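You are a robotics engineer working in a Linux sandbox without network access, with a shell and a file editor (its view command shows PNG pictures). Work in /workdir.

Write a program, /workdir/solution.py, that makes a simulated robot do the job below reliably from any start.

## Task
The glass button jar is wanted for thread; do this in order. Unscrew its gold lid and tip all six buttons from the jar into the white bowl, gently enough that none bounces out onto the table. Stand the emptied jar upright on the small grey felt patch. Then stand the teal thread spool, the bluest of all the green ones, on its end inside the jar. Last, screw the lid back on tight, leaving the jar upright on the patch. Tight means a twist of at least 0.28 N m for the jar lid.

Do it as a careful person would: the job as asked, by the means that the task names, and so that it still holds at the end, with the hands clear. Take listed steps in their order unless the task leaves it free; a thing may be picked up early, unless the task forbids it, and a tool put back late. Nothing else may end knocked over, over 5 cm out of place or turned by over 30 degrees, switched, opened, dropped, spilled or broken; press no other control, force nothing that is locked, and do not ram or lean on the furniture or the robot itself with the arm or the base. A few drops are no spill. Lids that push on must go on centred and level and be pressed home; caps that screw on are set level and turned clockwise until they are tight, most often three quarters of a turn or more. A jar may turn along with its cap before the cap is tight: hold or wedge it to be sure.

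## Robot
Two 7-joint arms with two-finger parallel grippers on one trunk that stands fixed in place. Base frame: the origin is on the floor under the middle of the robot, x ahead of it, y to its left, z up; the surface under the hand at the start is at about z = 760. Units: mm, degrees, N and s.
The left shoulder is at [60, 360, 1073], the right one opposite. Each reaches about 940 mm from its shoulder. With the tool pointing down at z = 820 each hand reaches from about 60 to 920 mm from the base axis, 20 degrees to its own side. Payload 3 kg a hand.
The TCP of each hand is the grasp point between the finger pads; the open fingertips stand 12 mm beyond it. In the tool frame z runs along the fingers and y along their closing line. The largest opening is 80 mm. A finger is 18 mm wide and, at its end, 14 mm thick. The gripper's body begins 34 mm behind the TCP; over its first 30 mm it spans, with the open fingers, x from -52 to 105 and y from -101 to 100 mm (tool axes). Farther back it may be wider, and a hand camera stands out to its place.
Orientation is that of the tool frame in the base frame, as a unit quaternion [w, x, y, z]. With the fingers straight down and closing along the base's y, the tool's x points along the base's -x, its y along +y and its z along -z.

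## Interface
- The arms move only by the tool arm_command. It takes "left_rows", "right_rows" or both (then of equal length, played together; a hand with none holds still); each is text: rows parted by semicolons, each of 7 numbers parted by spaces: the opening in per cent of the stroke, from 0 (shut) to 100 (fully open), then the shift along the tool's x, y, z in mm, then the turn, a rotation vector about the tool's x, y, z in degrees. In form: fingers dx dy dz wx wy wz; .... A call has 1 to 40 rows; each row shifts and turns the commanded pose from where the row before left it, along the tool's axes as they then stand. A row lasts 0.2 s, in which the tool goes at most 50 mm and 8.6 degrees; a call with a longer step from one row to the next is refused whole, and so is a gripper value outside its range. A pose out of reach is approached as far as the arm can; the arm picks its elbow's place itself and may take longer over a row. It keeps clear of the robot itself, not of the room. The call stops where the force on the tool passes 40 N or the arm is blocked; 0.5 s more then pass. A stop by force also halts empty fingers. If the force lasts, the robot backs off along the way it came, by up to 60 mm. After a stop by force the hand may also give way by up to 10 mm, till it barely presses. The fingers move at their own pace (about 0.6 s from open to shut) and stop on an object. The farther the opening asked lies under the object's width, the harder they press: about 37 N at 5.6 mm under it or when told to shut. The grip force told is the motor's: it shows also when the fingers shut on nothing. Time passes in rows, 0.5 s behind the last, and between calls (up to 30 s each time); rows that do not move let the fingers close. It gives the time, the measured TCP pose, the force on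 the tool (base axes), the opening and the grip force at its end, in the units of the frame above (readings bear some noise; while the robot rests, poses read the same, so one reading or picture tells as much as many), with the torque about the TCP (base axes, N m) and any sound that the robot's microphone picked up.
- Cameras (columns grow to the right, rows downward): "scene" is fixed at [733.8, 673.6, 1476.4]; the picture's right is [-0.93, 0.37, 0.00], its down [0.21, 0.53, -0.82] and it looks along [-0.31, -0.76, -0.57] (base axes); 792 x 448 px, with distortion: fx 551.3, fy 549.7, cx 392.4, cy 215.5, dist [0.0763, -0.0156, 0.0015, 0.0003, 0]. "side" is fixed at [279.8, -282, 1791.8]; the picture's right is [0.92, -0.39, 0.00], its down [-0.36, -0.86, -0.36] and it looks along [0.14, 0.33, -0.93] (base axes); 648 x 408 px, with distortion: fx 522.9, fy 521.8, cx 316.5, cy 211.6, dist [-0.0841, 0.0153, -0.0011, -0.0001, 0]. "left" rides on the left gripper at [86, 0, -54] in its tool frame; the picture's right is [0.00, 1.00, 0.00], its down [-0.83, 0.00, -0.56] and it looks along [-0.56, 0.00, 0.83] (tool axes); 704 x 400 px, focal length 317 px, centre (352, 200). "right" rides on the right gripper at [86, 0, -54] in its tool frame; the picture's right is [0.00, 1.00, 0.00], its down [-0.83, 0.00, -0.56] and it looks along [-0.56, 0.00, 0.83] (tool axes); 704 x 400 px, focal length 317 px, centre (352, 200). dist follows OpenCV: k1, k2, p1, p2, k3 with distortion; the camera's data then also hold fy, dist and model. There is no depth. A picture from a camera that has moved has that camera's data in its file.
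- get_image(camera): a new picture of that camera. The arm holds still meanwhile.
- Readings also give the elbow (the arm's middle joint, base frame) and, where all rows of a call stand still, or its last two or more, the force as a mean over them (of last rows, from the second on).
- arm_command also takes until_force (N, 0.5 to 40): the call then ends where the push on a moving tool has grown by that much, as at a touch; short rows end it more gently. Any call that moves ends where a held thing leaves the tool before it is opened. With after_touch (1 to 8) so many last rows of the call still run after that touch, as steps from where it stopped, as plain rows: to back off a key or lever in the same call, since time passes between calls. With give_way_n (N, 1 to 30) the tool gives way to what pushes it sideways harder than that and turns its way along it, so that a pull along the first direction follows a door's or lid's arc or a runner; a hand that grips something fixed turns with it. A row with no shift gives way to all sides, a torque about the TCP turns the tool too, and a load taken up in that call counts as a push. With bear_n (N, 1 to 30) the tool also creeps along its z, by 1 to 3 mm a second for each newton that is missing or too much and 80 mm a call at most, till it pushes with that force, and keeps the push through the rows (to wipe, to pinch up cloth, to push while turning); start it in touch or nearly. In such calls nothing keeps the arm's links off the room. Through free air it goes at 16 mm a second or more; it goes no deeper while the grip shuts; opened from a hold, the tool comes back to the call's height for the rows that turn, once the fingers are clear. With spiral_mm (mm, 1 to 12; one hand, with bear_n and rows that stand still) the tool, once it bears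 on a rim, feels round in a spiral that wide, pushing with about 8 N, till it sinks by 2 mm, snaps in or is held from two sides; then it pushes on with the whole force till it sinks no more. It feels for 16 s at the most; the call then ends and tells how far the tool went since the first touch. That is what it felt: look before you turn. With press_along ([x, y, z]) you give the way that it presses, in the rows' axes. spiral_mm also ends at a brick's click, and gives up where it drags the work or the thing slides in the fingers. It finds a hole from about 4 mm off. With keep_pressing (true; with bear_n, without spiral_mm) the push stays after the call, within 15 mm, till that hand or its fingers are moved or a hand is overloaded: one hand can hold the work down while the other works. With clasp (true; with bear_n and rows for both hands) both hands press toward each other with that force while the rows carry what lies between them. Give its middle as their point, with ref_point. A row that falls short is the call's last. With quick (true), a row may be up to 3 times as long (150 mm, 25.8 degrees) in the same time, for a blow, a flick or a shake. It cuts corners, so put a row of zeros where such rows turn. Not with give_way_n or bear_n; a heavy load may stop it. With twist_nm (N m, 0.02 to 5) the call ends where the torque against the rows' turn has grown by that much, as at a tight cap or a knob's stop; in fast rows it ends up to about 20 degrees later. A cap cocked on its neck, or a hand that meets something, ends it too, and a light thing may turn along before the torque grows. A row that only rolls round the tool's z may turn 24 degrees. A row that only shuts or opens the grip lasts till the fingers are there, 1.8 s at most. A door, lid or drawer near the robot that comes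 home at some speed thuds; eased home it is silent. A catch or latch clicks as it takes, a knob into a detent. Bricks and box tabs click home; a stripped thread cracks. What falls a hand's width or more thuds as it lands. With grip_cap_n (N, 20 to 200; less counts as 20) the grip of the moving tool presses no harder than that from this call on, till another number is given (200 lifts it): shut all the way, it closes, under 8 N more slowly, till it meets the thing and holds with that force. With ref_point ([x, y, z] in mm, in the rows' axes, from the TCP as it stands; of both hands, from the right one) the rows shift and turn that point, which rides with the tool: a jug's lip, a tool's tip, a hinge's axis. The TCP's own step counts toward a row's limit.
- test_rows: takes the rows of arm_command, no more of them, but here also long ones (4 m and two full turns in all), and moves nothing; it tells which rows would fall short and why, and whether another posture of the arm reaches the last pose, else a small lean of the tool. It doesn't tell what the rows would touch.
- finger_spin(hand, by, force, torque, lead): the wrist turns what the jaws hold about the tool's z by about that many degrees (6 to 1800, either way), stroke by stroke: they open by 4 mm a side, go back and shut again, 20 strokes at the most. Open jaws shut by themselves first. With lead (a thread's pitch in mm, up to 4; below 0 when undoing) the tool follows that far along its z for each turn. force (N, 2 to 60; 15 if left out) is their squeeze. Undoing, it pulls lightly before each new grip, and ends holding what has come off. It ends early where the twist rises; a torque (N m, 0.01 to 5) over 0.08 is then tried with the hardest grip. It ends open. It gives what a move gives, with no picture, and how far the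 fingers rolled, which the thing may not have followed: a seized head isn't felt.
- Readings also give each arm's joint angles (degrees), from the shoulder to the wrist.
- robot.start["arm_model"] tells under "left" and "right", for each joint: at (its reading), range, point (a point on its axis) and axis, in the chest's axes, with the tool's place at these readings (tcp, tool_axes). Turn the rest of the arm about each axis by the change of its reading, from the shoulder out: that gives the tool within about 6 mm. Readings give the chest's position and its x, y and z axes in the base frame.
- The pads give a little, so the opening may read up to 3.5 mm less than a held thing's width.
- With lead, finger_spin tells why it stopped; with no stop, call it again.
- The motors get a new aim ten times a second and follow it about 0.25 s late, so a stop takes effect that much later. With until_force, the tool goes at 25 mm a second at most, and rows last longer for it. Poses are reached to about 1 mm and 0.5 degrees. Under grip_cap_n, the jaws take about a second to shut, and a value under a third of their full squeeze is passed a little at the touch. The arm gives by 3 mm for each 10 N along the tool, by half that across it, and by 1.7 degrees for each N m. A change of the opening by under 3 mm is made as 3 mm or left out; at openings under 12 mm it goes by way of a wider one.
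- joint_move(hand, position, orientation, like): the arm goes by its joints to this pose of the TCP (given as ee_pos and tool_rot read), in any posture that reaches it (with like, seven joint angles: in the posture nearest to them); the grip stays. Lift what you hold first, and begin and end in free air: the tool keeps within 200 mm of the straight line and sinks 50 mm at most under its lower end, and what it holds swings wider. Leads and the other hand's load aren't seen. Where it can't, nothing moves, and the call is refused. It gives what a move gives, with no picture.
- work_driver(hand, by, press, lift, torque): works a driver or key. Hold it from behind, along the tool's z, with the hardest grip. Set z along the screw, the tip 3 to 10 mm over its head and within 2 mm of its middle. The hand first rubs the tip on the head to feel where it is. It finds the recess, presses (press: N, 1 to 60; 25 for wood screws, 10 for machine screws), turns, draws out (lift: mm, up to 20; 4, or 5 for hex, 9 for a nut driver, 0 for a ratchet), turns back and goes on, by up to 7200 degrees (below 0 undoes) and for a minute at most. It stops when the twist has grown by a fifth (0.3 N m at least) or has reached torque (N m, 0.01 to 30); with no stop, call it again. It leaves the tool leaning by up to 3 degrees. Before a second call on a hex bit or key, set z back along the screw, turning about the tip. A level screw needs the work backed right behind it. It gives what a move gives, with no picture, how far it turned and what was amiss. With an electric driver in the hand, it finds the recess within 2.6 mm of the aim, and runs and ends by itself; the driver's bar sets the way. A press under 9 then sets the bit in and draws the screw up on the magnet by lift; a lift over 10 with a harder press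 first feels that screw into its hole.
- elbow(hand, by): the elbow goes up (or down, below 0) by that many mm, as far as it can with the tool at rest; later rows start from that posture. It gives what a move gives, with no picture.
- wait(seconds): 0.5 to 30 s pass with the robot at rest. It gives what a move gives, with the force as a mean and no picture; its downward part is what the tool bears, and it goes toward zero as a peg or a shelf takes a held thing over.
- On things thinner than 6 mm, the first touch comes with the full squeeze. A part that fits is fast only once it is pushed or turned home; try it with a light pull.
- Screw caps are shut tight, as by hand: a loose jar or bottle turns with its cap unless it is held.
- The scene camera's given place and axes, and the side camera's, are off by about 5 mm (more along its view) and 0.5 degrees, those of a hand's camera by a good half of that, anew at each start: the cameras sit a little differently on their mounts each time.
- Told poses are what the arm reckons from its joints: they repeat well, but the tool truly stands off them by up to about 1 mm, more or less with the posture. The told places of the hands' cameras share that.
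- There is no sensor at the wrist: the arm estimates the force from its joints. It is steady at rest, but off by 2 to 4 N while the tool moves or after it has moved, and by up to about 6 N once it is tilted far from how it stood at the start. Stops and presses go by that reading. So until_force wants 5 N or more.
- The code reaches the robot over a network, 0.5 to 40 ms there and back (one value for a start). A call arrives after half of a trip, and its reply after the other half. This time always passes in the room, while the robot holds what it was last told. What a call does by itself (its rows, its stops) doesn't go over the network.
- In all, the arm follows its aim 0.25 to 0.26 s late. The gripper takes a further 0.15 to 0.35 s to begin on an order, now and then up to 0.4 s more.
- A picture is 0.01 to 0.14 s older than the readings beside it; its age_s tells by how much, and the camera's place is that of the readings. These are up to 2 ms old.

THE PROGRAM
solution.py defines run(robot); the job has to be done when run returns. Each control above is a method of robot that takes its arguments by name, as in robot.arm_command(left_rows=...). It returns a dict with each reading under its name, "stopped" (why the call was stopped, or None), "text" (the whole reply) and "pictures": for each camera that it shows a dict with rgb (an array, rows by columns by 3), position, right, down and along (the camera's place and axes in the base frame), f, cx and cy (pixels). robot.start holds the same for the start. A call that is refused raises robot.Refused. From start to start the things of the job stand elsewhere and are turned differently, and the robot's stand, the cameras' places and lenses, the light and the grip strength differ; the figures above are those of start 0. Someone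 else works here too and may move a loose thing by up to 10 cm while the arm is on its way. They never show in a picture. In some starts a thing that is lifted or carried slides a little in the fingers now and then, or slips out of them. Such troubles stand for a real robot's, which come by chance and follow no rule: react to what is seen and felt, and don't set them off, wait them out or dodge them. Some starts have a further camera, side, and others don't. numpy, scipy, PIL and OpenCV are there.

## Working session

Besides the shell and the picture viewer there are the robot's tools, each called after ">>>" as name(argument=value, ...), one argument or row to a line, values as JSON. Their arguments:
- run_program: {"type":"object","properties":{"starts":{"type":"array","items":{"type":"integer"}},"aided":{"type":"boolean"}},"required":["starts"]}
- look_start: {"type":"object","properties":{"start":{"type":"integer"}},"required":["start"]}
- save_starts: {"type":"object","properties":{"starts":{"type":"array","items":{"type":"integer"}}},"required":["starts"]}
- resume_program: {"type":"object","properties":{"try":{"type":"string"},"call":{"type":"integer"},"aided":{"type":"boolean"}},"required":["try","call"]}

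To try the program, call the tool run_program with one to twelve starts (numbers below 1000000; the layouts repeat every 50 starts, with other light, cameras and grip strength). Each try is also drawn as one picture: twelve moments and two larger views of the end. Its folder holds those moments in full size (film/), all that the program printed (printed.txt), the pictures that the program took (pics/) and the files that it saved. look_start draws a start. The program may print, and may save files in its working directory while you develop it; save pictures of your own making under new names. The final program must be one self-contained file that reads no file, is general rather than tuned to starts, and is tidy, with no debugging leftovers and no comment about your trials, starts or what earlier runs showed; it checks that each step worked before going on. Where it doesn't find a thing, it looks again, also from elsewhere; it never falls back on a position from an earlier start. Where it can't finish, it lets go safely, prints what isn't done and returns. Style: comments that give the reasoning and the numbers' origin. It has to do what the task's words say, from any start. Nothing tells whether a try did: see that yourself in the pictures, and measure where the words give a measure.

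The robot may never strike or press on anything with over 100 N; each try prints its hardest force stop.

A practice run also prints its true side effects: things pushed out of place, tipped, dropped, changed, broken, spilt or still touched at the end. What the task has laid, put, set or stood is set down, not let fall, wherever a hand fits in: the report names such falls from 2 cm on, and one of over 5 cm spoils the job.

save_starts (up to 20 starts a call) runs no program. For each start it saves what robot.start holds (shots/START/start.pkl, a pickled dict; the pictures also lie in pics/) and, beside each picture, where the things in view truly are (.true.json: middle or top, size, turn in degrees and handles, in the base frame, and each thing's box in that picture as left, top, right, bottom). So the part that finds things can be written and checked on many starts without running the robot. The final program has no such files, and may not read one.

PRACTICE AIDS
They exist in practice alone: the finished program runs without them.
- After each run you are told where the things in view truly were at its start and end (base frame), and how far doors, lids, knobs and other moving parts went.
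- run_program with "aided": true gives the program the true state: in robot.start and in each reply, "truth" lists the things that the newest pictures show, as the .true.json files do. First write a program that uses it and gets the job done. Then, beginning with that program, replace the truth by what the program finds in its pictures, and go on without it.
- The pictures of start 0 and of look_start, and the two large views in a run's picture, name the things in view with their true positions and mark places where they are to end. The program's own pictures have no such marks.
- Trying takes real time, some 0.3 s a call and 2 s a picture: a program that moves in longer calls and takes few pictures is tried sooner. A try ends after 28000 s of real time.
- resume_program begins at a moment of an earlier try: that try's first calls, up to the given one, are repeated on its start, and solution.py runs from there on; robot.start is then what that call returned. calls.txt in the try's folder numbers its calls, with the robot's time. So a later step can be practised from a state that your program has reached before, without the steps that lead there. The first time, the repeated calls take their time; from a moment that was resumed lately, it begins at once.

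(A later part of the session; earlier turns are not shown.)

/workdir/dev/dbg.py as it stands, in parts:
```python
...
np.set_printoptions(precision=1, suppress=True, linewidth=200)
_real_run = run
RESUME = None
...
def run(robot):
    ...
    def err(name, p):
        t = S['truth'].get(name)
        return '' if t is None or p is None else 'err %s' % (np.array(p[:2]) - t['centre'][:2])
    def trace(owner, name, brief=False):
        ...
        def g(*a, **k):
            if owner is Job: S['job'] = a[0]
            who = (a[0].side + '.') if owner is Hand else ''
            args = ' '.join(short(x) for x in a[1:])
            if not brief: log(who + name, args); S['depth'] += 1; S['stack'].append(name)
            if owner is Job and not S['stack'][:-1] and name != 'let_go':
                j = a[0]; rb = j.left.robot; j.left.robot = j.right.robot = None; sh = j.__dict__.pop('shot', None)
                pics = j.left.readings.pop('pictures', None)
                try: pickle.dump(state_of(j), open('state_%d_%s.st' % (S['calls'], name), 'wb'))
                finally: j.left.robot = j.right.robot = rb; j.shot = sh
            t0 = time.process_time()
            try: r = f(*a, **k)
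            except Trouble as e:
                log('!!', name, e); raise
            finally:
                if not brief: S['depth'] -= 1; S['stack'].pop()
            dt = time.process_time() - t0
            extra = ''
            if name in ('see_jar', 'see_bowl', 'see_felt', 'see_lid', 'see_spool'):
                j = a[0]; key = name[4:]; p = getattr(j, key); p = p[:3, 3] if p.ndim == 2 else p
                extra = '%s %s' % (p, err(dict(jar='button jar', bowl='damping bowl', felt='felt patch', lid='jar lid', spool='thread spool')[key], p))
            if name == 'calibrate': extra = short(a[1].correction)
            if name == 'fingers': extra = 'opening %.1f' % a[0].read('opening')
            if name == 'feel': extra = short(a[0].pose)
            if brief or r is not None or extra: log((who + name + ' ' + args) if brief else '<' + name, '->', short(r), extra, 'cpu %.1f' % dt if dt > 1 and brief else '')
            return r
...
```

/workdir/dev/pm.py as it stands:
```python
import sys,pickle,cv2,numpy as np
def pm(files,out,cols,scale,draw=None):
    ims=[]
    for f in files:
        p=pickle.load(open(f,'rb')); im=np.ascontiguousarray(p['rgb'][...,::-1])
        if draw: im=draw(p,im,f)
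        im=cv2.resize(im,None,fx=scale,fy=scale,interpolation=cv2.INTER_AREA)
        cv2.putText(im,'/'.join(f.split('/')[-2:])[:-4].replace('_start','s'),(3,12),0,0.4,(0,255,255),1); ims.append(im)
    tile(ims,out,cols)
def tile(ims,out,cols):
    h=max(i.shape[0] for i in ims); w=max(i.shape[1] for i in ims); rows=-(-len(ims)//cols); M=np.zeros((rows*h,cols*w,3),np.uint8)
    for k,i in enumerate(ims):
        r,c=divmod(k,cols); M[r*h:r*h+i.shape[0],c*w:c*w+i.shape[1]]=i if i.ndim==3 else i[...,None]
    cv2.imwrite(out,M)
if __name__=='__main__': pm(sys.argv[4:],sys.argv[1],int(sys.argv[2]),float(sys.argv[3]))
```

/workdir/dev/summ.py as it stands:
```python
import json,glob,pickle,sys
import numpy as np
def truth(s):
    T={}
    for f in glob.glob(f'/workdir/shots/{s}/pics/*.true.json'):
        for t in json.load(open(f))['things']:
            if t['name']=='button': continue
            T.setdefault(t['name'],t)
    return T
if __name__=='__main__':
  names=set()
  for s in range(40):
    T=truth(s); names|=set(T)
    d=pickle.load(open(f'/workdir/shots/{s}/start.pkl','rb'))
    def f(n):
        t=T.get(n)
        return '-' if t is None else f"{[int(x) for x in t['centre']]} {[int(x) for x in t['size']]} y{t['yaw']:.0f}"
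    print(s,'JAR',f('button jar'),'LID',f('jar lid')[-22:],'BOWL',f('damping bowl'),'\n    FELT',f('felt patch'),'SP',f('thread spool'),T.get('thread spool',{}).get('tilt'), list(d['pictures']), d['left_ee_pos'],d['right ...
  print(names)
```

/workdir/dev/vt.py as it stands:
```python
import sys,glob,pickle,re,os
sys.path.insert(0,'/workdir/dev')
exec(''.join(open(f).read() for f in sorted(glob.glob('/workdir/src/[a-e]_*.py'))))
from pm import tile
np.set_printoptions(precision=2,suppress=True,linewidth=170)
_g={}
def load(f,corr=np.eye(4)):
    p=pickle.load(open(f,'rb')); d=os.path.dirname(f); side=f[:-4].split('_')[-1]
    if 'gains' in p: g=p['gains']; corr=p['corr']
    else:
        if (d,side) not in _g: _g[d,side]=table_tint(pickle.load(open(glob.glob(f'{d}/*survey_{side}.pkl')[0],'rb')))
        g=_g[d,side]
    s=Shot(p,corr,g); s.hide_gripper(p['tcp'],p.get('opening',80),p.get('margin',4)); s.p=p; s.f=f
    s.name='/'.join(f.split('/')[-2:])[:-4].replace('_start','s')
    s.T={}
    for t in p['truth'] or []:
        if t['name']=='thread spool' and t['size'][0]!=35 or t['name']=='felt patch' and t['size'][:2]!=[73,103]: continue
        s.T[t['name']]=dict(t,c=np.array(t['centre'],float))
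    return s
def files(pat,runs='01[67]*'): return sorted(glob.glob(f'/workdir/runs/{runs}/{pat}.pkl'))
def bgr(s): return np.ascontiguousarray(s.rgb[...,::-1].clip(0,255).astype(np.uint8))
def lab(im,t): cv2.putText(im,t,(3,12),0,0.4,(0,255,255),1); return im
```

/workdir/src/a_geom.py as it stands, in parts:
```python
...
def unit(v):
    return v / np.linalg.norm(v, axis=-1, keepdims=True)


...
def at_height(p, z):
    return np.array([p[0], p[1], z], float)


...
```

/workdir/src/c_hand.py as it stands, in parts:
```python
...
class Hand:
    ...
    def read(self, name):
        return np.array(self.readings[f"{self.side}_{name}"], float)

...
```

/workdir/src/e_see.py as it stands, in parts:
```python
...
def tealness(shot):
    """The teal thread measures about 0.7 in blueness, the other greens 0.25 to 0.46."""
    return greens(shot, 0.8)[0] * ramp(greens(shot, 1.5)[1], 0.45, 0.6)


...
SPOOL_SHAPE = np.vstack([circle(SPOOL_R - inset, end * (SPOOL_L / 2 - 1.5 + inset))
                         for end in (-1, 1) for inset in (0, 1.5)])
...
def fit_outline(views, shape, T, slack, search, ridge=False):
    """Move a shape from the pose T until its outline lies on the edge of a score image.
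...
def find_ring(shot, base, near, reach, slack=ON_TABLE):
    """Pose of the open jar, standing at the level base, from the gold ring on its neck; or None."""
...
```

```bash
cd /workdir; ls runs/*/*.st | tail; ls runs/024_start5 | grep -v pkl; ls runs/022_start5 | grep -v "_left.pkl\|_right.pkl"; grep -n "^ *[0-9]* *[0-9.]* [a-z_]* *$" runs/024_start5/log.txt | head -20; cat runs/024_start5/printed.txt | head; sed -n 75,125p dev/fake.py
```

```text
runs/021_start5/state_0_survey.st
runs/021_start5/state_111_pour.st
runs/021_start5/state_51_open_jar.st
runs/022_start5/state_0_survey.st
runs/022_start5/state_119_pour.st
runs/022_start5/state_155_jar_to_felt.st
runs/022_start5/state_195_jar_to_felt.st
runs/022_start5/state_221_jar_to_felt.st
runs/022_start5/state_247_jar_to_felt.st
runs/022_start5/state_53_open_jar.st
calls.txt
film
film.png
log.txt
pics
printed.txt
solution.py
calls.txt
film
film.png
jms.pk
log.txt
pics
printed.txt
solution.py
state_0_survey.st
state_119_pour.st
state_155_jar_to_felt.st
state_195_jar_to_felt.st
state_221_jar_to_felt.st
state_247_jar_to_felt.st
state_53_open_jar.st
1:  53    0.0 open_jar 
127: 105  163.1 pour 
160: 122  197.5 check_empty 
223: 142  227.7 spool_to_jar 
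347: 198  298.2 let_go 
353: 202  303.2 spool_to_jar 
426: 229  331.7 let_go 
431: 231  335.8 spool_to_jar 
503: 257  359.8 let_go 
508: 260  364.7 spool_to_jar 
581: 287  392.9 let_go 
While standing the spool in the jar: the spool is not in the jar
While standing the spool in the jar: the teal spool was not found
While standing the spool in the jar: the teal spool was not found
While standing the spool in the jar: the teal spool was not found
Not done: standing the spool in the jar, screwing the lid on, leaving the jar on the felt
            for Tn,q in zip(P,way):
                if 'until_force' in k and touch(a,Tn): return reply('touch')
                if 'twist_nm' in k and St['turn']<20: return reply('twist')
                if a.open<1 and not a.hold and a.T[2,3]<815 and abs(Tn[2,3]-a.T[2,3])<.1 and apart(Tn[:3,3],O['spool'][:3,3])<60:
                    O['spool']=moved(O['spool'],(Tn-a.T)[:3,3]/2)
                a.q=q; setpose(a,Tn)
            return reply()
        def get_image(s,camera):
            a=A[camera]; F=a.T@a.mount
            return dict(reply(),pictures={camera:dict(rgb=np.full((400,704,3),100,np.uint8),position=F[:3,3],right=F[:3,0],down=F[:3,1],along=F[:3,2],f=317,cx=352,cy=200)})
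    def seen(shot,k,near,reach,z=0):
        p=(O[k]@(0,0,z,1))[:3]; uv=shot.project(p)
        return O[k].copy() if (0<uv).all() and (uv<(704,400)).all() and abs(p-near)[:2].max()<reach+40 else None
    def fit(views,shape,T,*a,**k):
        if shape is G['SPOOL_SHAPE']: Tn=O['spool'].copy(); return (Tn if Tn[:3,2]@T[:3,2]>0 else Tn@pose(0*Z,turn(X,180))),1.
        if shape is G['LID_SHAPE'] or shape is G['CAPPED_SHAPE']: return O['lid'].copy(),1.
        return O['jar']@pose((82-shape[0,2])*Z),1.
    def obstacles(shot,spool):
        ax,ac=toward(-59),toward(31); u,v=np.meshgrid(np.arange(-24,25,1.5),np.arange(-17,18,1.5)); B=u.reshape(-1,1)*ax+v.reshape(-1,1)*ac+at_height(sp,777.5)
        return np.vstack([B-34.5*ac,B-69*ac,B-62*ax-20*ac])
    G.update(table_tint=lambda p:np.ones(3,np.float32),goldness=lambda s:None,tealness=lambda s:None,fit_outline=fit,obstacles_round=obstacles,
      find_lid=lambda shot,z,near,reach,*a,**k:seen(shot,'lid',near,reach) if abs(O['lid'][2,3]-z)<20 else None,
      find_ring=lambda shot,b,near,reach,*a:seen(shot,'jar',near,reach,82),
      find_bowl=lambda shot,near,reach,least=0:(lambda t:(t,.6*(t is not None)))(seen(shot,"bowl",near,reach,51) if not least else O["bowl"].copy()),
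      find_felt=lambda shot,near,reach,least=0:(lambda t:(t,.8*(t is not None)))(seen(shot,'felt',near,reach)),
      find_spool=lambda shot,near,reach:seen(shot,'spool',near,reach),
      bluest_green=lambda shot,near,reach:(O['spool'][:3,3].copy(),.7*(seen(shot,'spool',near,reach) is not None)),
      buttons_in=lambda *a:0)
    exec(open('/workdir/dev/dbg.py').read().replace("pickle.dump(p,","(p,").replace("open(name, 'wb')","0"),G)
    os.makedirs(f'/tmp/fake/{n}',exist_ok=True); os.chdir(f'/tmp/fake/{n}'); out=io.StringIO(); t0=time.process_time()
    with contextlib.redirect_stdout(out): G['run'](R())
    l=(np.linalg.inv(O['felt'])@O['jar'][:,3])[:2]
    L=[x for x in out.getvalue().strip().split('\n') if not x.startswith('torque')]
    return f"{n}: t {St['t']:.0f} cpu {time.process_time()-t0:.0f} calls {G['DBG']['calls']} felt {l.round()} tilt {St['tilt']:.0f} fall {St.get('fall',0):.0f} turn {St['turn']:.0f} | "+' / '.join(dict.fromkeys(L))[-330:]
if __name__=='__main__':
    from multiprocessing import Pool
    with Pool(2,maxtasksperchild=1) as p:
        for r in p.imap(one,[int(x) for x in sys.argv[1:]]): print(r,flush=True)
```

```bash
cd /workdir; for r in runs/02[1-4]*; do echo $r $(ls $r | wc -l) $(du -sm --exclude=pics --exclude=film $r | cut -f1); done; grep -c "shot " runs/024_start5/log.txt; df -h /workdir | tail -1; du -sh runs
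```

```text
runs/021_start5 34 24
runs/022_start5 92 83
runs/023_start5 6 2
runs/024_start5 70 53
63
/dev/vda        252G  2.5G   79G   3% /
754M	runs
```

```bash
cd /workdir; sed -i 's/owner is Job/owner is J0/g; s/^_real_run = run$/_real_run = run; J0 = Job/' dev/dbg.py; sed -i 's/      buttons_in=lambda \*a:0)/      spool_lean=lambda shot,jar:0*X if apart(O["spool"][:3,3],O["jar"][:3,3])<20 else None,\n      buttons_in=lambda *a:0)/' dev/fake.py; python3 dev/fake.py 5; ./mk d
```

```text
5: t 378 cpu 6 calls 272 felt [-0.  0.] tilt 150 fall 56 turn 10 | Done.
1984 solution.py
```

>>> run_program(
  starts=[5],
  aided=true,
)

```text
start 5: the program ran to its end; ended at 441 s after 324 calls; force stops 0; side effects: none; picture: runs/025_start5/film.png
truly, at the start (base frame, mm): button jar middle [519.0, -11.0, 809.0], turned 168.0 degrees; damping bowl middle [385.0, -235.0, 786.0], turned 14.0 degrees; button middle [505.0, -8.0, 766.0], turned 168.0 degrees; button middle [523.0, -24.0, 766.0], turned -152.0 degrees; button middle [528.0, -1.0, 766.0], turned -112.0 degrees; button middle [510.0, -21.0, 769.0], turned -72.0 degrees; button middle [533.0, -14.0, 769.0], turned -32.0 degrees; button middle [515.0, 2.0, 769.0], turned 8.0 degrees; felt patch middle [338.0, 270.0, 761.0], turned 176.0 degrees; thread spool middle [758.0, 89.0, 778.0], turned 31.0 degrees; snap press lever middle [762.0, -260.0, 1070.0], turned to -0.0 degrees (shut 0.0, open 32.0); press ram middle [822.0, -260.0, 922.0], slid to -0.0 (shut 0.0, open 39.0); jar lid middle [519.0, -11.0, 854.0], turned 168.0 degrees; sticky tape roll middle [692.0, -333.0, 805.0], turned -8.0 degrees; snap fastener middle [691.0, -193.0, 766.0], turned -90.0 degrees; snap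 fastener middle [698.0, -151.0, 766.0], turned -90.0 degrees
truly, at the end (base frame, mm): button jar middle [341.0, 267.0, 812.0], turned -168.0 degrees; damping bowl middle [385.0, -235.0, 786.0], turned 14.0 degrees; button middle [366.0, -239.0, 771.0], turned 130.0 degrees; button middle [380.0, -252.0, 769.0], turned -68.0 degrees; button middle [404.0, -235.0, 772.0], turned 4.0 degrees; button middle [398.0, -215.0, 778.0], turned -72.0 degrees; button middle [400.0, -249.0, 775.0], turned 41.0 degrees; felt patch middle [338.0, 270.0, 761.0], turned 176.0 degrees; thread spool middle [336.0, 268.0, 795.0], turned 139.0 degrees; stitch length dial middle [644.0, 601.0, 978.0], turned to -20.0 degrees (shut -60.0, open 60.0); bobbin winder shaft middle [695.0, 590.0, 1039.0], turned to 0.0 degrees (shut 0.0, open 360.0); bobbin winder lever middle [687.0, 642.0, 1043.0], slid to 0.0 (shut 0.0, open 20.0); stitch pattern dial middle [644.0, 601.0, 895.0], turned to -60.0 degrees (shut -60.0, open 60.0); handwheel middle [705.0, 531.0, 975.0], turned to -0.0 degrees (shut 0.0, open 360.0)
truly, parts that move: snap press lever turns from 0 (shut) to 32 (open) degrees: -0 at the start, -0 to -0 on the way, -0 at the end; press ram slides from 0 (shut) to 39 (open) mm: -0 at the start, -0 to -0 on the way, -0 at the end; stitch length dial turns from -60 (shut) to 60 (open) degrees: -20 at the start, -20 to -20 on the way, -20 at the end; handwheel turns from 0 (shut) to 360 (open) degrees: -0 at the start, -0 to -0 on the way, -0 at the end; bobbin winder shaft turns from 0 (shut) to 360 (open) degrees: 0 at the start, 0 to 0 on the way, 0 at the end; lint roller drum turns from 0 (shut) to 360 (open) degrees: 0 at the start, 0 to 0 on the way, 0 at the end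; stitch pattern dial turns from -60 (shut) to 60 (open) degrees: -60 at the start, -60 to -60 on the way, -60 at the end; power switch slides from 0 (shut) to 22 (open) mm: 0 at the start, 0 to 0 on the way, 0 at the end
While tipping the buttons into the bowl: the right hand was stopped: stopped in row 3 (right hand): the held thing left the tool; the commanded pose is now the measured one
While standing the spool in the jar: the left arm was stopped: stopped (left hand): the held thing left the tool; the commanded pose is now the measured one
While standing the spool in the jar: the left hand met something
While standing the spool in the jar: the spool is no longer where it was
While standing the spool in the jar: the spool leans in the jar
Not done: standing the spool in the jar, screwing the lid on, leaving the jar on the felt
```

```bash
cd /workdir; ./lg 025 100 325 "fit_outline\|find_\|bluest\|shot \|holds\|level" | head -190
```

```text
 101 153.3 STOP arm_command stopped in row 11 (left hand): the force on the tool changed by as much as was asked; the commanded pose now lies on the r
 101 153.3 left.feel T[505. 151.3 760.6] z[0 -42 -91] -> True T[505. 151.4 776.2] z[0 -42 -91] 
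 102 154.4 left.fingers 79 opening 79.4 
 103 155.5 pour 
 107 161.2 see_jar_in_hand 
 108 161.2 <see_jar_in_hand -> . 
 108 161.2 plan_pour 
 109 161.2 <plan_pour -> ((-20,-75),[4]) 
 110 163.4 STOP arm_command stopped in row 3 (right hand): the held thing left the tool; the commanded pose is now the measured one F [0.9, -1.8, -0.9
 110 163.4 !! pour the right hand was stopped: stopped in row 3 (right hand): the held thing left the tool; the commanded pose is now the measured one
 110 163.4 let_go 
 111 164.3 right.fingers 80 opening 80.0 
 114 169.3 pour 
 114 169.3 see_bowl 
 117 174.6 <see_bowl [382.6 -233.8 760.] err [-2.4 1.2] 
 117 174.6 plan_hold ()
 117 174.6 see_jar 
 119 176.6 <see_jar [518.4 -12.4 760.] err [-0.6 -1.4] 
 119 176.6 <plan_hold -> [14] 
 121 181.2 hold_jar [14]
 122 181.9 right.fingers 80 opening 80.0 
 131 189.6 descend right T[512.1 -12. 813.] z[99 0 -14]
 132 192.2 right.feel T[512.1 -12. 813.] z[99 0 -14] -> False T[511.2 -11.4 812.2] z[99 0 -14] 
 133 192.9 take right jar T[518.1 -12. 760.]  64
 134 194.3 right.fingers 0 opening 62.6 
 135 195.4 see_jar_in_hand 
 136 195.4 <see_jar_in_hand -> . 
 136 195.4 plan_pour 
 137 195.4 <plan_pour -> ((0,-75),[4]) 
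 138 201.7 tip (0,-75) True
 138 201.7 see_jar_in_hand 
 139 201.7 <see_jar_in_hand -> . 
 140 205.7 see_jar_in_hand 
 141 205.7 <see_jar_in_hand -> . 
 142 208.2 see_jar_in_hand 
 143 208.2 <see_jar_in_hand -> . 
 145 216.4 TEXT heard: thud
 147 225.5 see_jar_in_hand 
 148 225.5 <see_jar_in_hand -> . 
 148 225.5 <tip -> True 
 148 225.5 check_empty 
 148 225.5 jar_to_felt 
 148 225.5 see_felt 
 150 227.5 <see_felt [338.9 268.7 763.] err [0.9 -1.3] 
 151 229.9 felt_places 
 151 229.9 <felt_places -> ([338.9 268.7 763.]) 
 151 229.9 carry_jar right ([338.9 268.7 763.])
 153 237.2 see_jar_in_hand 
 154 237.2 <see_jar_in_hand -> . 
 154 237.2 set_down right T[333.4 265.5 814.5] z[86 49 -15]
 156 240.6 STOP arm_command stopped in row 11 (right hand): the force on the tool changed by as much as was asked; the commanded pose now lies on the 
 156 240.6 right.feel T[333.4 265.5 799.5] z[86 49 -15] -> True T[333.2 265.8 817.2] z[86 49 -14] 
 157 241.7 right.fingers 80 opening 79.6 
 157 241.7 <carry_jar -> True 
 157 241.7 release_jar 
 158 242.4 right.fingers 80 opening 79.6 
 162 250.3 see_felt 
 164 252.5 <see_felt [338.9 268.7 763.] err [0.9 -1.3] 
 164 252.5 see_jar 
 166 254.1 <see_jar [340.2 265.5 763.] err [-0.8 -1.5] 
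 168 255.7 spool_to_jar 
 168 255.7 spool_in_jar 
 168 255.7 see_jar 
 170 256.5 <see_jar [339.9 265.8 763.] err [-1.1 -1.2] 
 172 257.5 pick_spool 
 172 257.5 see_spool 
 175 261.4 <see_spool [758.7 86.5 777.5] err [0.7 -2.5] 
 175 261.4 spool_grips -> () 
 175 261.4 roll_spool 
 176 263.2 left.fingers 0 opening 0.0 
 177 264.7 spool_shift 
 178 264.7 <spool_shift -> [-0.5 0.5 -0.] 
 180 268.5 STOP arm_command stopped in row 9 (left hand): the force on the tool changed by as much as was asked; the commanded pose now lies on the ro
 180 268.5 left.feel T[752.1 75.4 802.4] z[9 -15 -98] -> True T[753.2 75.2 808.5] z[9 -15 -99] 
 182 273.1 see_spool 
 184 274.1 <see_spool [777.5 99.1 777.5] err [-0.5 -1.9] 
 184 274.1 spool_grips -> [11] 
 185 275.4 left.fingers 42 opening 42.4 
 186 276.4 spool_shift 
 187 276.4 <spool_shift -> [-0.4 -0.2 -0.] 
 188 277.3 descend left T[777.1 98.9 783.5] z[0 0 -100] 6
 189 279.6 left.feel T[777.1 98.9 783.5] z[0 0 -100] -> False T[777.1 99.3 783.] z[0 0 -100] 
 189 279.6 take left spool T[777.1 98.9 777.5] z[52 -86 0] 35
 190 281.0 left.fingers 0 opening 34.4 
 191 282.9 see_spool_in_hand 
 192 282.9 <see_spool_in_hand -> . 
 192 282.9 <pick_spool -> False 
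 192 282.9 put_aside left [8]
 195 289.3 set_down left T[503.6 51.1 783.2] z[7 -2 -100]
 197 292.7 STOP arm_command stopped in row 9 (left hand): the force on the tool changed by as much as was asked; the commanded pose now lies on the ro
 197 292.7 left.feel T[503.6 51.1 768.2] z[7 -2 -100] -> True T[504.1 51. 790.2] z[7 -2 -100] 
 198 293.9 left.fingers 60 opening 60.1 
 199 295.0 pick_spool 
 199 295.0 see_spool 
 201 295.9 <see_spool [504.4 50.3 777.5] err [0.4 -1.7] 
 201 295.9 spool_grips -> [12] 
 202 297.1 left.fingers 42 opening 42.1 
 203 298.3 spool_shift 
 204 298.3 <spool_shift -> [0. -0.2 -0.] 
 205 299.1 descend left T[504.4 50.1 783.5] z[0 0 -100] 6
 206 301.4 left.feel T[504.4 50.1 783.5] z[0 0 -100] -> False T[503.5 50. 782.7] z[-1 0 -100] 
 206 301.4 take left spool T[504.4 50.1 777.5] z[87 -50 0] 35
 207 302.8 left.fingers 0 opening 34.4 
 208 304.5 see_spool_in_hand 
 209 304.5 <see_spool_in_hand -> . 
 209 304.5 <pick_spool -> False 
 209 304.5 put_aside left [8]
 214 313.1 set_down left T[408.8 132.4 785.7] z[-38 22 -90]
 216 316.1 STOP arm_command stopped in row 8 (left hand): the force on the tool changed by as much as was asked; the commanded pose now lies on the ro
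 216 316.1 left.feel T[408.8 132.4 770.7] z[-38 22 -90] -> True T[409. 132.2 791.9] z[-38 21 -90] 
 217 317.2 left.fingers 60 opening 60.4 
 218 318.4 pick_spool 
 218 318.4 see_spool 
 223 325.1 <see_spool [399.3 136.8 777.5] err [0.3 -1.2] 
 223 325.1 spool_grips -> [14] 
 224 326.4 left.fingers 42 opening 42.4 
 225 327.6 spool_shift 
 226 327.6 <spool_shift -> [0.4 0.3 -0.] 
 227 328.3 descend left T[420.9 124.5 786.1] z[-51 30 -81] 6
 228 330.6 left.feel T[420.9 124.5 786.1] z[-51 30 -81] -> False T[421.5 124.7 786.4] z[-51 30 -80] 
 228 330.6 take left spool T[399.7 137.1 777.5] z[86 -51 0] 35
 229 332.3 left.fingers 0 opening 34.1 
 230 334.0 see_spool_in_hand 
 231 334.0 <see_spool_in_hand -> . 
 231 334.0 <pick_spool -> True 
 232 336.2 STOP joint_move stopped (left hand): the held thing left the tool; the commanded pose is now the measured one F [-0.2, -3.1, -1.0] [0.0, -0
 232 336.2 !! spool_to_jar the left arm was stopped: stopped (left hand): the held thing left the tool; the commanded pose is now the measured one
 232 336.2 let_go 
 233 337.5 left.fingers 80 opening 80.0 
 234 338.2 left.fingers 80.0 opening 80.0 
 237 342.3 spool_to_jar 
 237 342.3 spool_in_jar 
 237 342.3 see_jar 
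 239 344.2 <see_jar [340.8 265.3 763.] err [-0.2 -1.7] 
 241 345.5 pick_spool 
 241 345.5 see_spool 
 245 348.4 <see_spool [432. 150.6 788.] err [-0. -1.4] 
 245 348.4 spool_grips -> [12] 
 246 349.9 left.fingers 42 opening 42.0 
 250 356.4 spool_shift 
 251 356.4 <spool_shift -> [-2.3 -0.4 -0.] 
 252 357.2 descend left T[430.8 150.8 811.] z[-56 -32 -77] 6
 253 359.6 left.feel T[430.8 150.8 811.] z[-56 -32 -77] -> False T[430.1 150.6 811.3] z[-56 -32 -77] 
 253 359.6 take left spool T[429.7 150.2 788.]  35
 254 361.0 left.fingers 0 opening 34.4 
 255 362.7 see_spool_in_hand 
 256 362.7 <see_spool_in_hand -> . 
 256 362.7 <pick_spool -> True 
 258 365.4 see_spool_in_hand 
 259 365.4 <see_spool_in_hand -> . 
 260 366.2 see_spool_in_hand 
 261 366.2 <see_spool_in_hand -> . 
 261 366.2 descend left T[346. 268.7 877.4] z[-66 -22 -72] 4
 262 367.8 STOP arm_command stopped in row 5 (left hand): the force on the tool changed by as much as was asked; the commanded pose now lies on the ro
 262 367.8 left.feel T[346. 268.7 877.4] z[-66 -22 -72] -> True T[346.2 269.3 908.6] z[-64 -22 -73] 
 262 367.8 !! descend the left hand met something
 262 367.8 !! spool_to_jar the left hand met something
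 262 367.8 let_go 
 263 369.1 put_aside left [8]
 267 376.5 set_down left T[436.3 403.2 780.8] z[-1 -72 -69]
 269 380.7 STOP arm_command stopped in row 14 (left hand): the force on the tool changed by as much as was asked; the commanded pose now lies on the r
 269 380.7 left.feel T[436.3 403.2 765.8] z[-1 -72 -69] -> True T[436.3 403.1 780.6] z[0 -72 -69] 
 270 381.8 left.fingers 60 opening 59.6 
 272 383.6 left.fingers 59.6 opening 59.6 
 275 387.4 spool_to_jar 
 275 387.4 spool_in_jar 
 275 387.4 see_jar 
 277 389.5 <see_jar [340.4 265.3 763.] err [-0.6 -1.7] 
 279 390.8 pick_spool 
 279 390.8 see_spool 
 281 392.3 <see_spool [437.3 377.8 777.5] err [0.3 -2.2] 
 281 392.3 spool_grips -> [14] 
 282 393.7 left.fingers 42 opening 41.6 
 283 395.6 spool_shift 
 284 395.6 !! spool_shift the spool is no longer where it was
 284 395.6 !! pick_spool the spool is no longer where it was
 284 395.6 !! spool_to_jar the spool is no longer where it was
 284 395.6 let_go 
 285 396.3 left.fingers 41.6 opening 41.6 
 287 399.3 spool_to_jar 
 287 399.3 spool_in_jar 
 287 399.3 see_jar 
 289 401.9 <see_jar [340.6 265.5 763.] err [-0.4 -1.5] 
 291 403.2 pick_spool 
 291 403.2 see_spool 
 295 406.4 <see_spool [448. 288.2 777.5] err [0. -1.8] 
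 295 406.4 spool_grips -> [14] 
 296 407.4 left.fingers 42 opening 41.6 
 297 408.5 spool_shift 
 298 408.5 <spool_shift -> [-0.1 0.7 -0.] 
```

View /workdir/runs/025_start5/film.png

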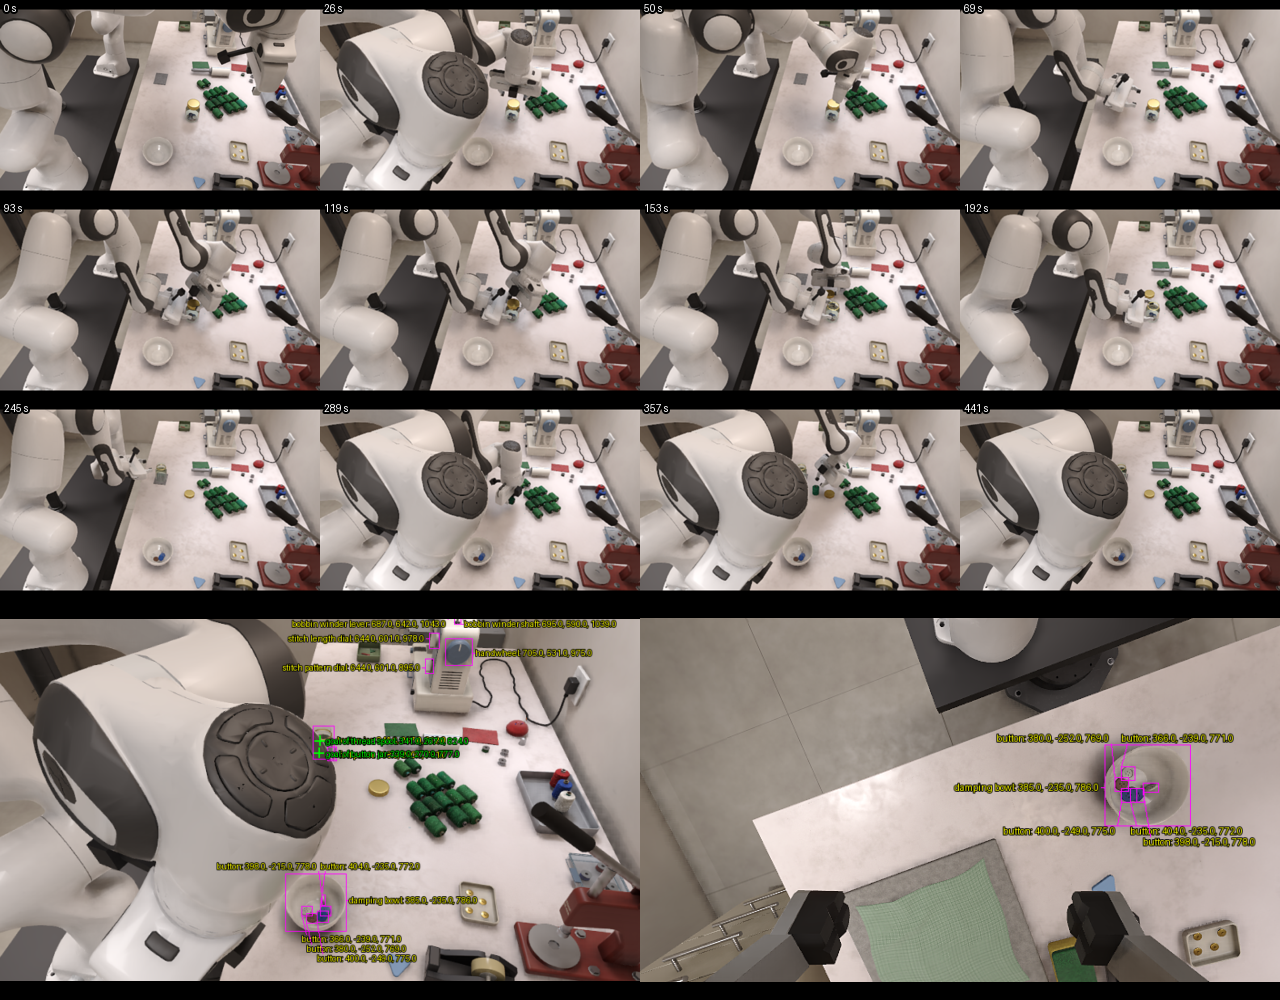

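```bash
cd /workdir; ./lg 025 298 325 "bluest\|holds\|level" | head -50; python3 dev/pm.py /tmp/a.png 3 0.6 runs/025_start5/{231,256,259,261,284,3[0-9][0-9]}_*.pkl; ls runs/025_start5/3*.pkl
```

```text
 298 408.5 shot 298_spool_shift_left.pkl
 298 408.5 fit_outline T[448. 288.2 777.5] z[-29 96 0] [6] 8 -> (T[447.9 288.9 777.5] z[-29 96 0],0.85) 
 298 408.5 <spool_shift -> [-0.1 0.7 -0.] 
 299 409.4 descend left T[455.1 265.3 786.1] z[-17 56 -81] 6
 300 411.9 left.feel T[455.1 265.3 786.1] z[-17 56 -81] -> False T[455.1 265.5 785.9] z[-17 56 -81] 
 300 411.9 take left spool T[447.9 288.9 777.5] z[29 -96 0] 35
 301 413.0 left.fingers 0 opening 34.2 
 302 414.7 see_spool_in_hand 
 303 414.7 shot 303_see_spool_in_hand_left.pkl
 303 414.7 fit_outline T[455.7 264.3 839.6] z[29 -96 0] [6] 8 -> (T[455.4 264.2 839.7] z[29 -96 -7],0.95) 
 303 414.7 <see_spool_in_hand -> . 
 303 414.7 <pick_spool -> True 
 308 422.5 see_spool_in_hand 
 309 422.5 shot 309_see_spool_in_hand_left.pkl
 309 422.5 fit_outline T[340.5 265.8 903.8]  [6] 8 -> (T[338.7 264.7 903.] z[5 -1 100],1) 
 309 422.5 <see_spool_in_hand -> . 
 309 422.5 fit_outline T[341.1 266. 763.]  [6] 6 -> (T[342.6 265.4 763.4] ,0.97) 
 309 422.5 find_ring 763 [340.6 265.5 763.] 30 [6] -> T[342.6 265.4 763.4]  
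 310 423.3 see_spool_in_hand 
 311 423.3 shot 311_see_spool_in_hand_left.pkl
 311 423.3 fit_outline T[343.3 264.8 897.2] z[0 1 100] [6] 8 -> (T[343.4 264.9 897.2] z[1 0 100],1) 
 311 423.3 <see_spool_in_hand -> . 
 311 423.3 fit_outline T[341.6 265.9 763.]  [6] 6 -> (T[342.3 265.4 763.2] ,0.96) 
 311 423.3 find_ring 763 [342.6 265.4 763.] 30 [6] -> T[342.3 265.4 763.2]  
 312 424.1 see_spool_in_hand 
 313 424.1 shot 313_see_spool_in_hand_left.pkl
 313 424.1 fit_outline T[342.6 265.9 897.] z[0 -1 100] [6] 8 -> (T[342.1 266.1 897.2] z[-1 0 100],1) 
 313 424.1 <see_spool_in_hand -> . 
 313 424.1 fit_outline T[341.3 265.9 763.]  [6] 6 -> (T[342.5 265.7 763.2] ,0.96) 
 313 424.1 find_ring 763 [342.3 265.4 763.] 30 [6] -> T[342.5 265.7 763.2]  
 313 424.1 descend left T[352.6 263.3 876.8] z[-77 28 -57] 4
 314 427.2 left.feel T[352.6 263.3 876.8] z[-77 28 -57] -> False T[351.6 263.9 876.3] z[-77 28 -57] 
 315 428.3 left.fingers 55 opening 55.2 
 316 429.7 spool_in_jar 
 316 429.7 see_jar 
 321 436.8 shot 321_see_jar_left.pkl
 321 436.8 find_lid 864 [342.5 265.7 861.] 110 [6] 
 321 436.8 fit_outline T[339.5 265.7 763.]  [6] 6 -> (T[339.8 265.4 763.2] ,0.97) 
 321 436.8 find_ring 763 [342.5 265.7 861.] 110 [6] -> T[339.8 265.4 763.2]  
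 321 436.8 <see_jar [339.8 265.4 763.] err [-1.2 -1.6] 
 323 438.5 shot 323_spool_in_jar_left.pkl
 323 438.5 <spool_in_jar -> [-6.7 1.9 0.] 
 323 438.5 !! spool_to_jar the spool leans in the jar
 323 438.5 let_go 
runs/025_start5/303_see_spool_in_hand_left.pkl
runs/025_start5/309_see_spool_in_hand_left.pkl
runs/025_start5/311_see_spool_in_hand_left.pkl
runs/025_start5/313_see_spool_in_hand_left.pkl
runs/025_start5/321_see_jar_left.pkl
runs/025_start5/323_spool_in_jar_left.pkl
```

View /tmp/a.png

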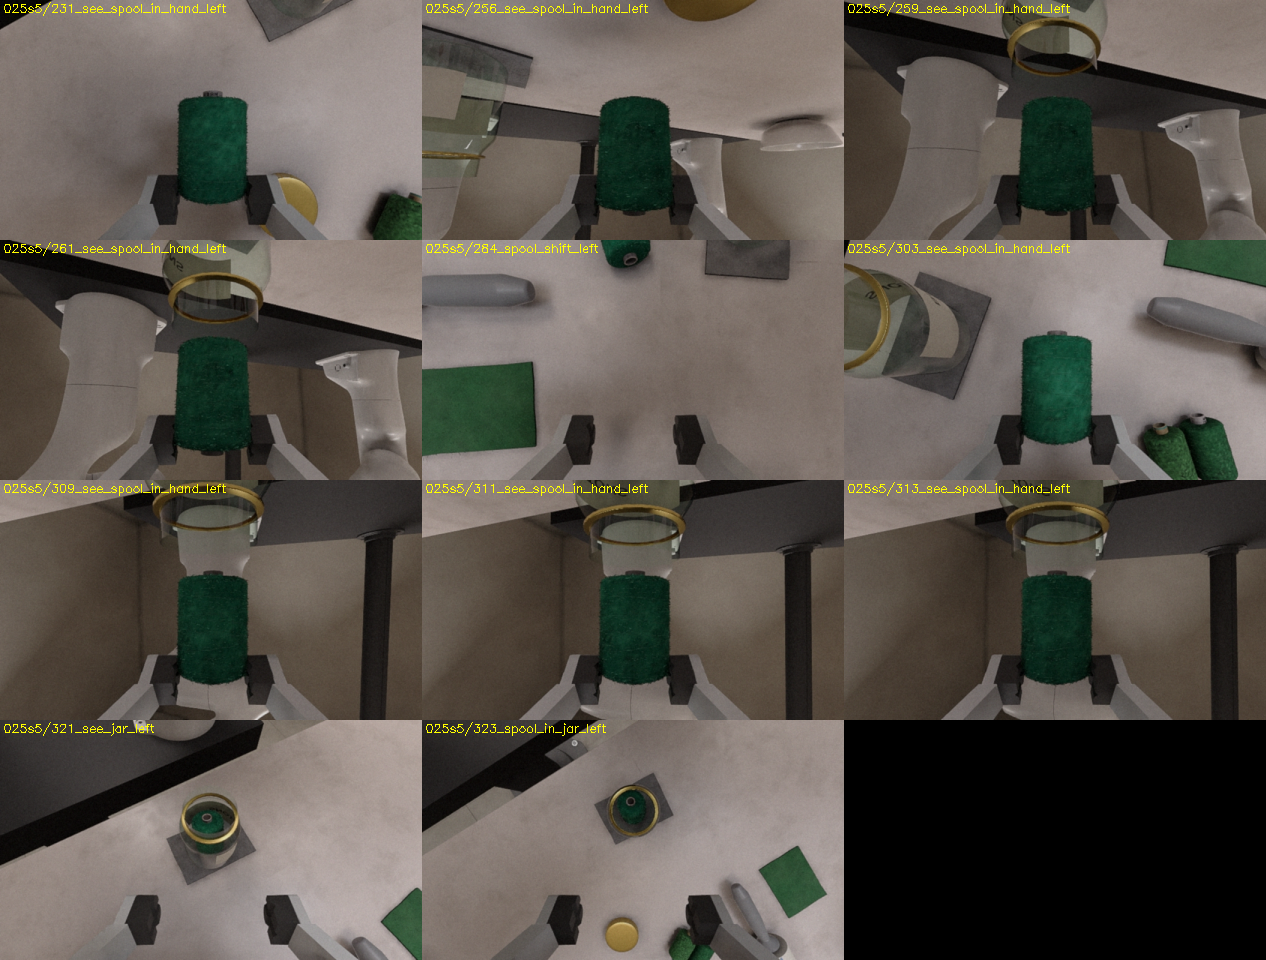

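```bash
cd /workdir; cat > /tmp/a.py <<'E'
exec(open('/workdir/dev/vt.py').read())
for f in files('1[89][08]_see_spool_in*','024*')+files('2[56][19]_see_spool_in*','025*')+files('3[01][139]_see_spool_in*','025*'):
    s=load(f); p=s.p; T0=p['tcp']@p['held']
    T,sh=fit_outline([(s,tealness(s))],SPOOL_SHAPE,T0,(4,4,4,6,6,6),8)
    j=s.T['button jar']['c'] if 'button jar' in s.T else None
    if j is None: continue
    R=find_ring(s,763,j,30,(5,5,2,.01,.01,.01))
    d=unit(at_height(s.frame[:3,2],0)); B=np.array([d,np.cross(Z,d),Z])
    print(s.name,'spool err(depth,lat,z)',B@(T[:3,3]-s.T['thread spool']['c']),'ring err',B@(R[:3,3]-at_height(j,763)),'true rel',(B@(s.T['thread spool']['c']-j))[:2],'tilt',np.degrees(B@T[:3,2])[:2])
print(s.T['thread spool'])
print(load(files('323*','025*')[0]).T['thread spool'])
E
python3 /tmp/a.py; ./lg 025 199 224 "zzz" | grep -v "fit_out\|shot" | head -5;  awk '$1>=199 && $1<=203' runs/025_start5/log.txt | grep rank | cut -c1-200
```

```text
024s5/188_see_spool_in_hand_left spool err(depth,lat,z) [0.87 1.02 1.88] ring err [-2.38  0.5   0.49] true rel [0.6  1.28] tilt [2.66 0.07]
024s5/190_see_spool_in_hand_left spool err(depth,lat,z) [1.56 0.84 2.22] ring err [-1.14  0.35  0.08] true rel [-4.1  -0.43] tilt [1.01 0.59]
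025s5/259_see_spool_in_hand_left spool err(depth,lat,z) [2.87 0.39 0.58] ring err [-3.15  0.34  2.11] true rel [-3.75  1.38] tilt [ 2.33 -0.98]
025s5/261_see_spool_in_hand_left spool err(depth,lat,z) [2.95 1.41 0.11] ring err [-2.55  0.77  1.85] true rel [-5.72 -1.12] tilt [1.04 0.33]
025s5/303_see_spool_in_hand_left spool err(depth,lat,z) [-1.45  1.21 -0.35] ring err [-1.34  1.82  1.34] true rel [ -42.34 -106.93] tilt [-56.99   4.42]
025s5/309_see_spool_in_hand_left spool err(depth,lat,z) [2.05 1.05 0.98] ring err [-2.05  1.    0.38] true rel [-0.68  1.88] tilt [-3.02 -0.44]
025s5/311_see_spool_in_hand_left spool err(depth,lat,z) [2.42 1.02 0.17] ring err [-1.72  1.06  0.24] true rel [-5.38  0.18] tilt [-0.67 -0.05]
025s5/313_see_spool_in_hand_left spool err(depth,lat,z) [2.71 0.92 0.16] ring err [-1.9   0.65  0.16] true rel [-4.1  -0.46] tilt [0.68 0.16]
{'name': 'thread spool', 'centre': [345.0, 266.0, 897.0], 'size': [35.0, 35.0, 56.0], 'yaw': 140.0, 'tilt': 0, 'foot_top_z': [868.0, 925.0], 'c': array([345., 266., 897.])}
{'name': 'thread spool', 'centre': [336.0, 268.0, 795.0], 'size': [35.0, 35.0, 56.0], 'yaw': 139.0, 'tilt': 16, 'foot_top_z': [762.0, 829.0], 'c': array([336., 268., 795.])}
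 199 295.0 pick_spool 
 199 295.0 see_spool 
 201 295.9 bluest_green [505.5 49.9 777.5] 110 -> ([488.5 62.9 785.],0.66) 
 201 295.9 find_spool [505.5 49.9 777.5] 110 -> T[504.4 50.3 777.5] z[-87 50 0] 
 201 295.9 <see_spool [504.4 50.3 777.5] err [0.4 -1.7] 
 199  295.0       left.rank [60] -> [56]  
 201  295.9     left.rank [12] -> [12]  
 202  297.1     left.rank [12] -> [12]  
```

```bash
cd /workdir; cat src/b_arm.py | sed -n 1,168p | grep -n "BALLS\|LINK" | head; sed -n '/^def gripper_balls\|^BALLS\|^# Balls/,/^class Arm/p' src/b_arm.py; sed -n '/^class World/,$p' src/b_arm.py
```

```text
10:BALLS = np.array(
19:LINK = BALLS[:, 0].astype(int)
69:        table = np.vstack([BALLS[:, 1:], load])
70:        link = np.append(LINK, np.full(len(load), 7))
# Balls that cover the arm: link, centre in that link's frame, radius. Link 7 is the tool frame,
# with the gripper's body, the box on its back, the camera with its stalk, and the fingers.
BALLS = np.array(
    [(0, 0, 0, -260, 100), (0, 0, 0, -150, 70), (1, 0, -65, 0, 65), (2, 0, 65, 0, 65),
     (2, 0, 30, 100, 62), (2, 0, 0, 190, 60), (3, 30, 20, 270, 60), (3, 82, 50, 316, 60),
     (4, 0, -50, 0, 60), (4, -52, -20, 64, 60), (5, 0, 0, -230, 58), (5, 0, 40, -160, 50),
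     (5, 0, 75, -90, 42), (5, 0, 75, 0, 56), (6, 0, 0, 0, 52), (6, -88, 0, 0, 48),
     (6, -88, 0, -40, 48), (7, 0, 0, -135, 47), (7, 0, -70, -135, 27), (7, 0, 75, -115, 22)]
    + [(7, 0, y, z, 24) for y in (-80, -40, 0, 40, 80) for z in (-54, -90)]
    + [(7, -34, 0, -60, 22), (7, 93, 0, -68, 22), (7, 55, 0, -85, 12)]
    + [(7, 0, y, -8, 22) for y in (-47, 0, 47)], float)
LINK = BALLS[:, 0].astype(int)
NO_LOAD = np.zeros((0, 4))


def about(axis, angles):
    """Rotations about one coordinate axis, for an array of angles in radians."""
    angles = np.asarray(angles, float)
    i, j = (axis + 1) % 3, (axis + 2) % 3
    R = np.zeros(angles.shape + (3, 3))
    R[..., axis, axis] = 1
    R[..., i, i] = R[..., j, j] = np.cos(angles)
    R[..., j, i] = np.sin(angles)
    R[..., i, j] = -R[..., j, i]
    return R


def wrap(angle, middle=0.0):
    return (angle - middle + np.pi) % (2 * np.pi) - np.pi + middle


class Arm:
class World:
    """What the arms have to keep off: the job's things as upright cylinders, and the clutter."""

    def __init__(self):
        self.things = {}                     # name: (foot, radius, height)
        self.bare = np.zeros(GRID_SHAPE)     # mm from each cell to the end of the bare table
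        self.field = None                    # mm from each voxel to the clutter

    def set_clutter(self, heights):
        coarse = ndimage.maximum_filter(heights, 2)[::2, ::2]
        solid = coarse[..., None] > np.maximum(2 * CELL * np.arange(50), 8)
        self.field = ndimage.distance_transform_edt(~solid, 2 * CELL).astype(np.float32)

    def clutter_gap(self, points):
        if self.field is None:
            return np.full(points.shape[:-1], np.inf)
        index = np.rint((points - at_height(GRID_ORIGIN, TABLE)) / (2 * CELL)).astype(int)
        inside = index.clip(0, np.array(self.field.shape) - 1)
        return self.field[tuple(np.moveaxis(inside, -1, 0))] + 2 * CELL * abs(index - inside).max(-1)

    def solid_gap(self, points, skip):
        gap = points[..., 2] - TABLE
        for name, (foot, radius, height) in self.things.items():
            if name not in skip:
                beside, above = apart(points, foot) - radius, points[..., 2] - foot[2] - height
                gap = np.minimum(gap, np.hypot(beside.clip(0), above.clip(0)))
        return gap
```

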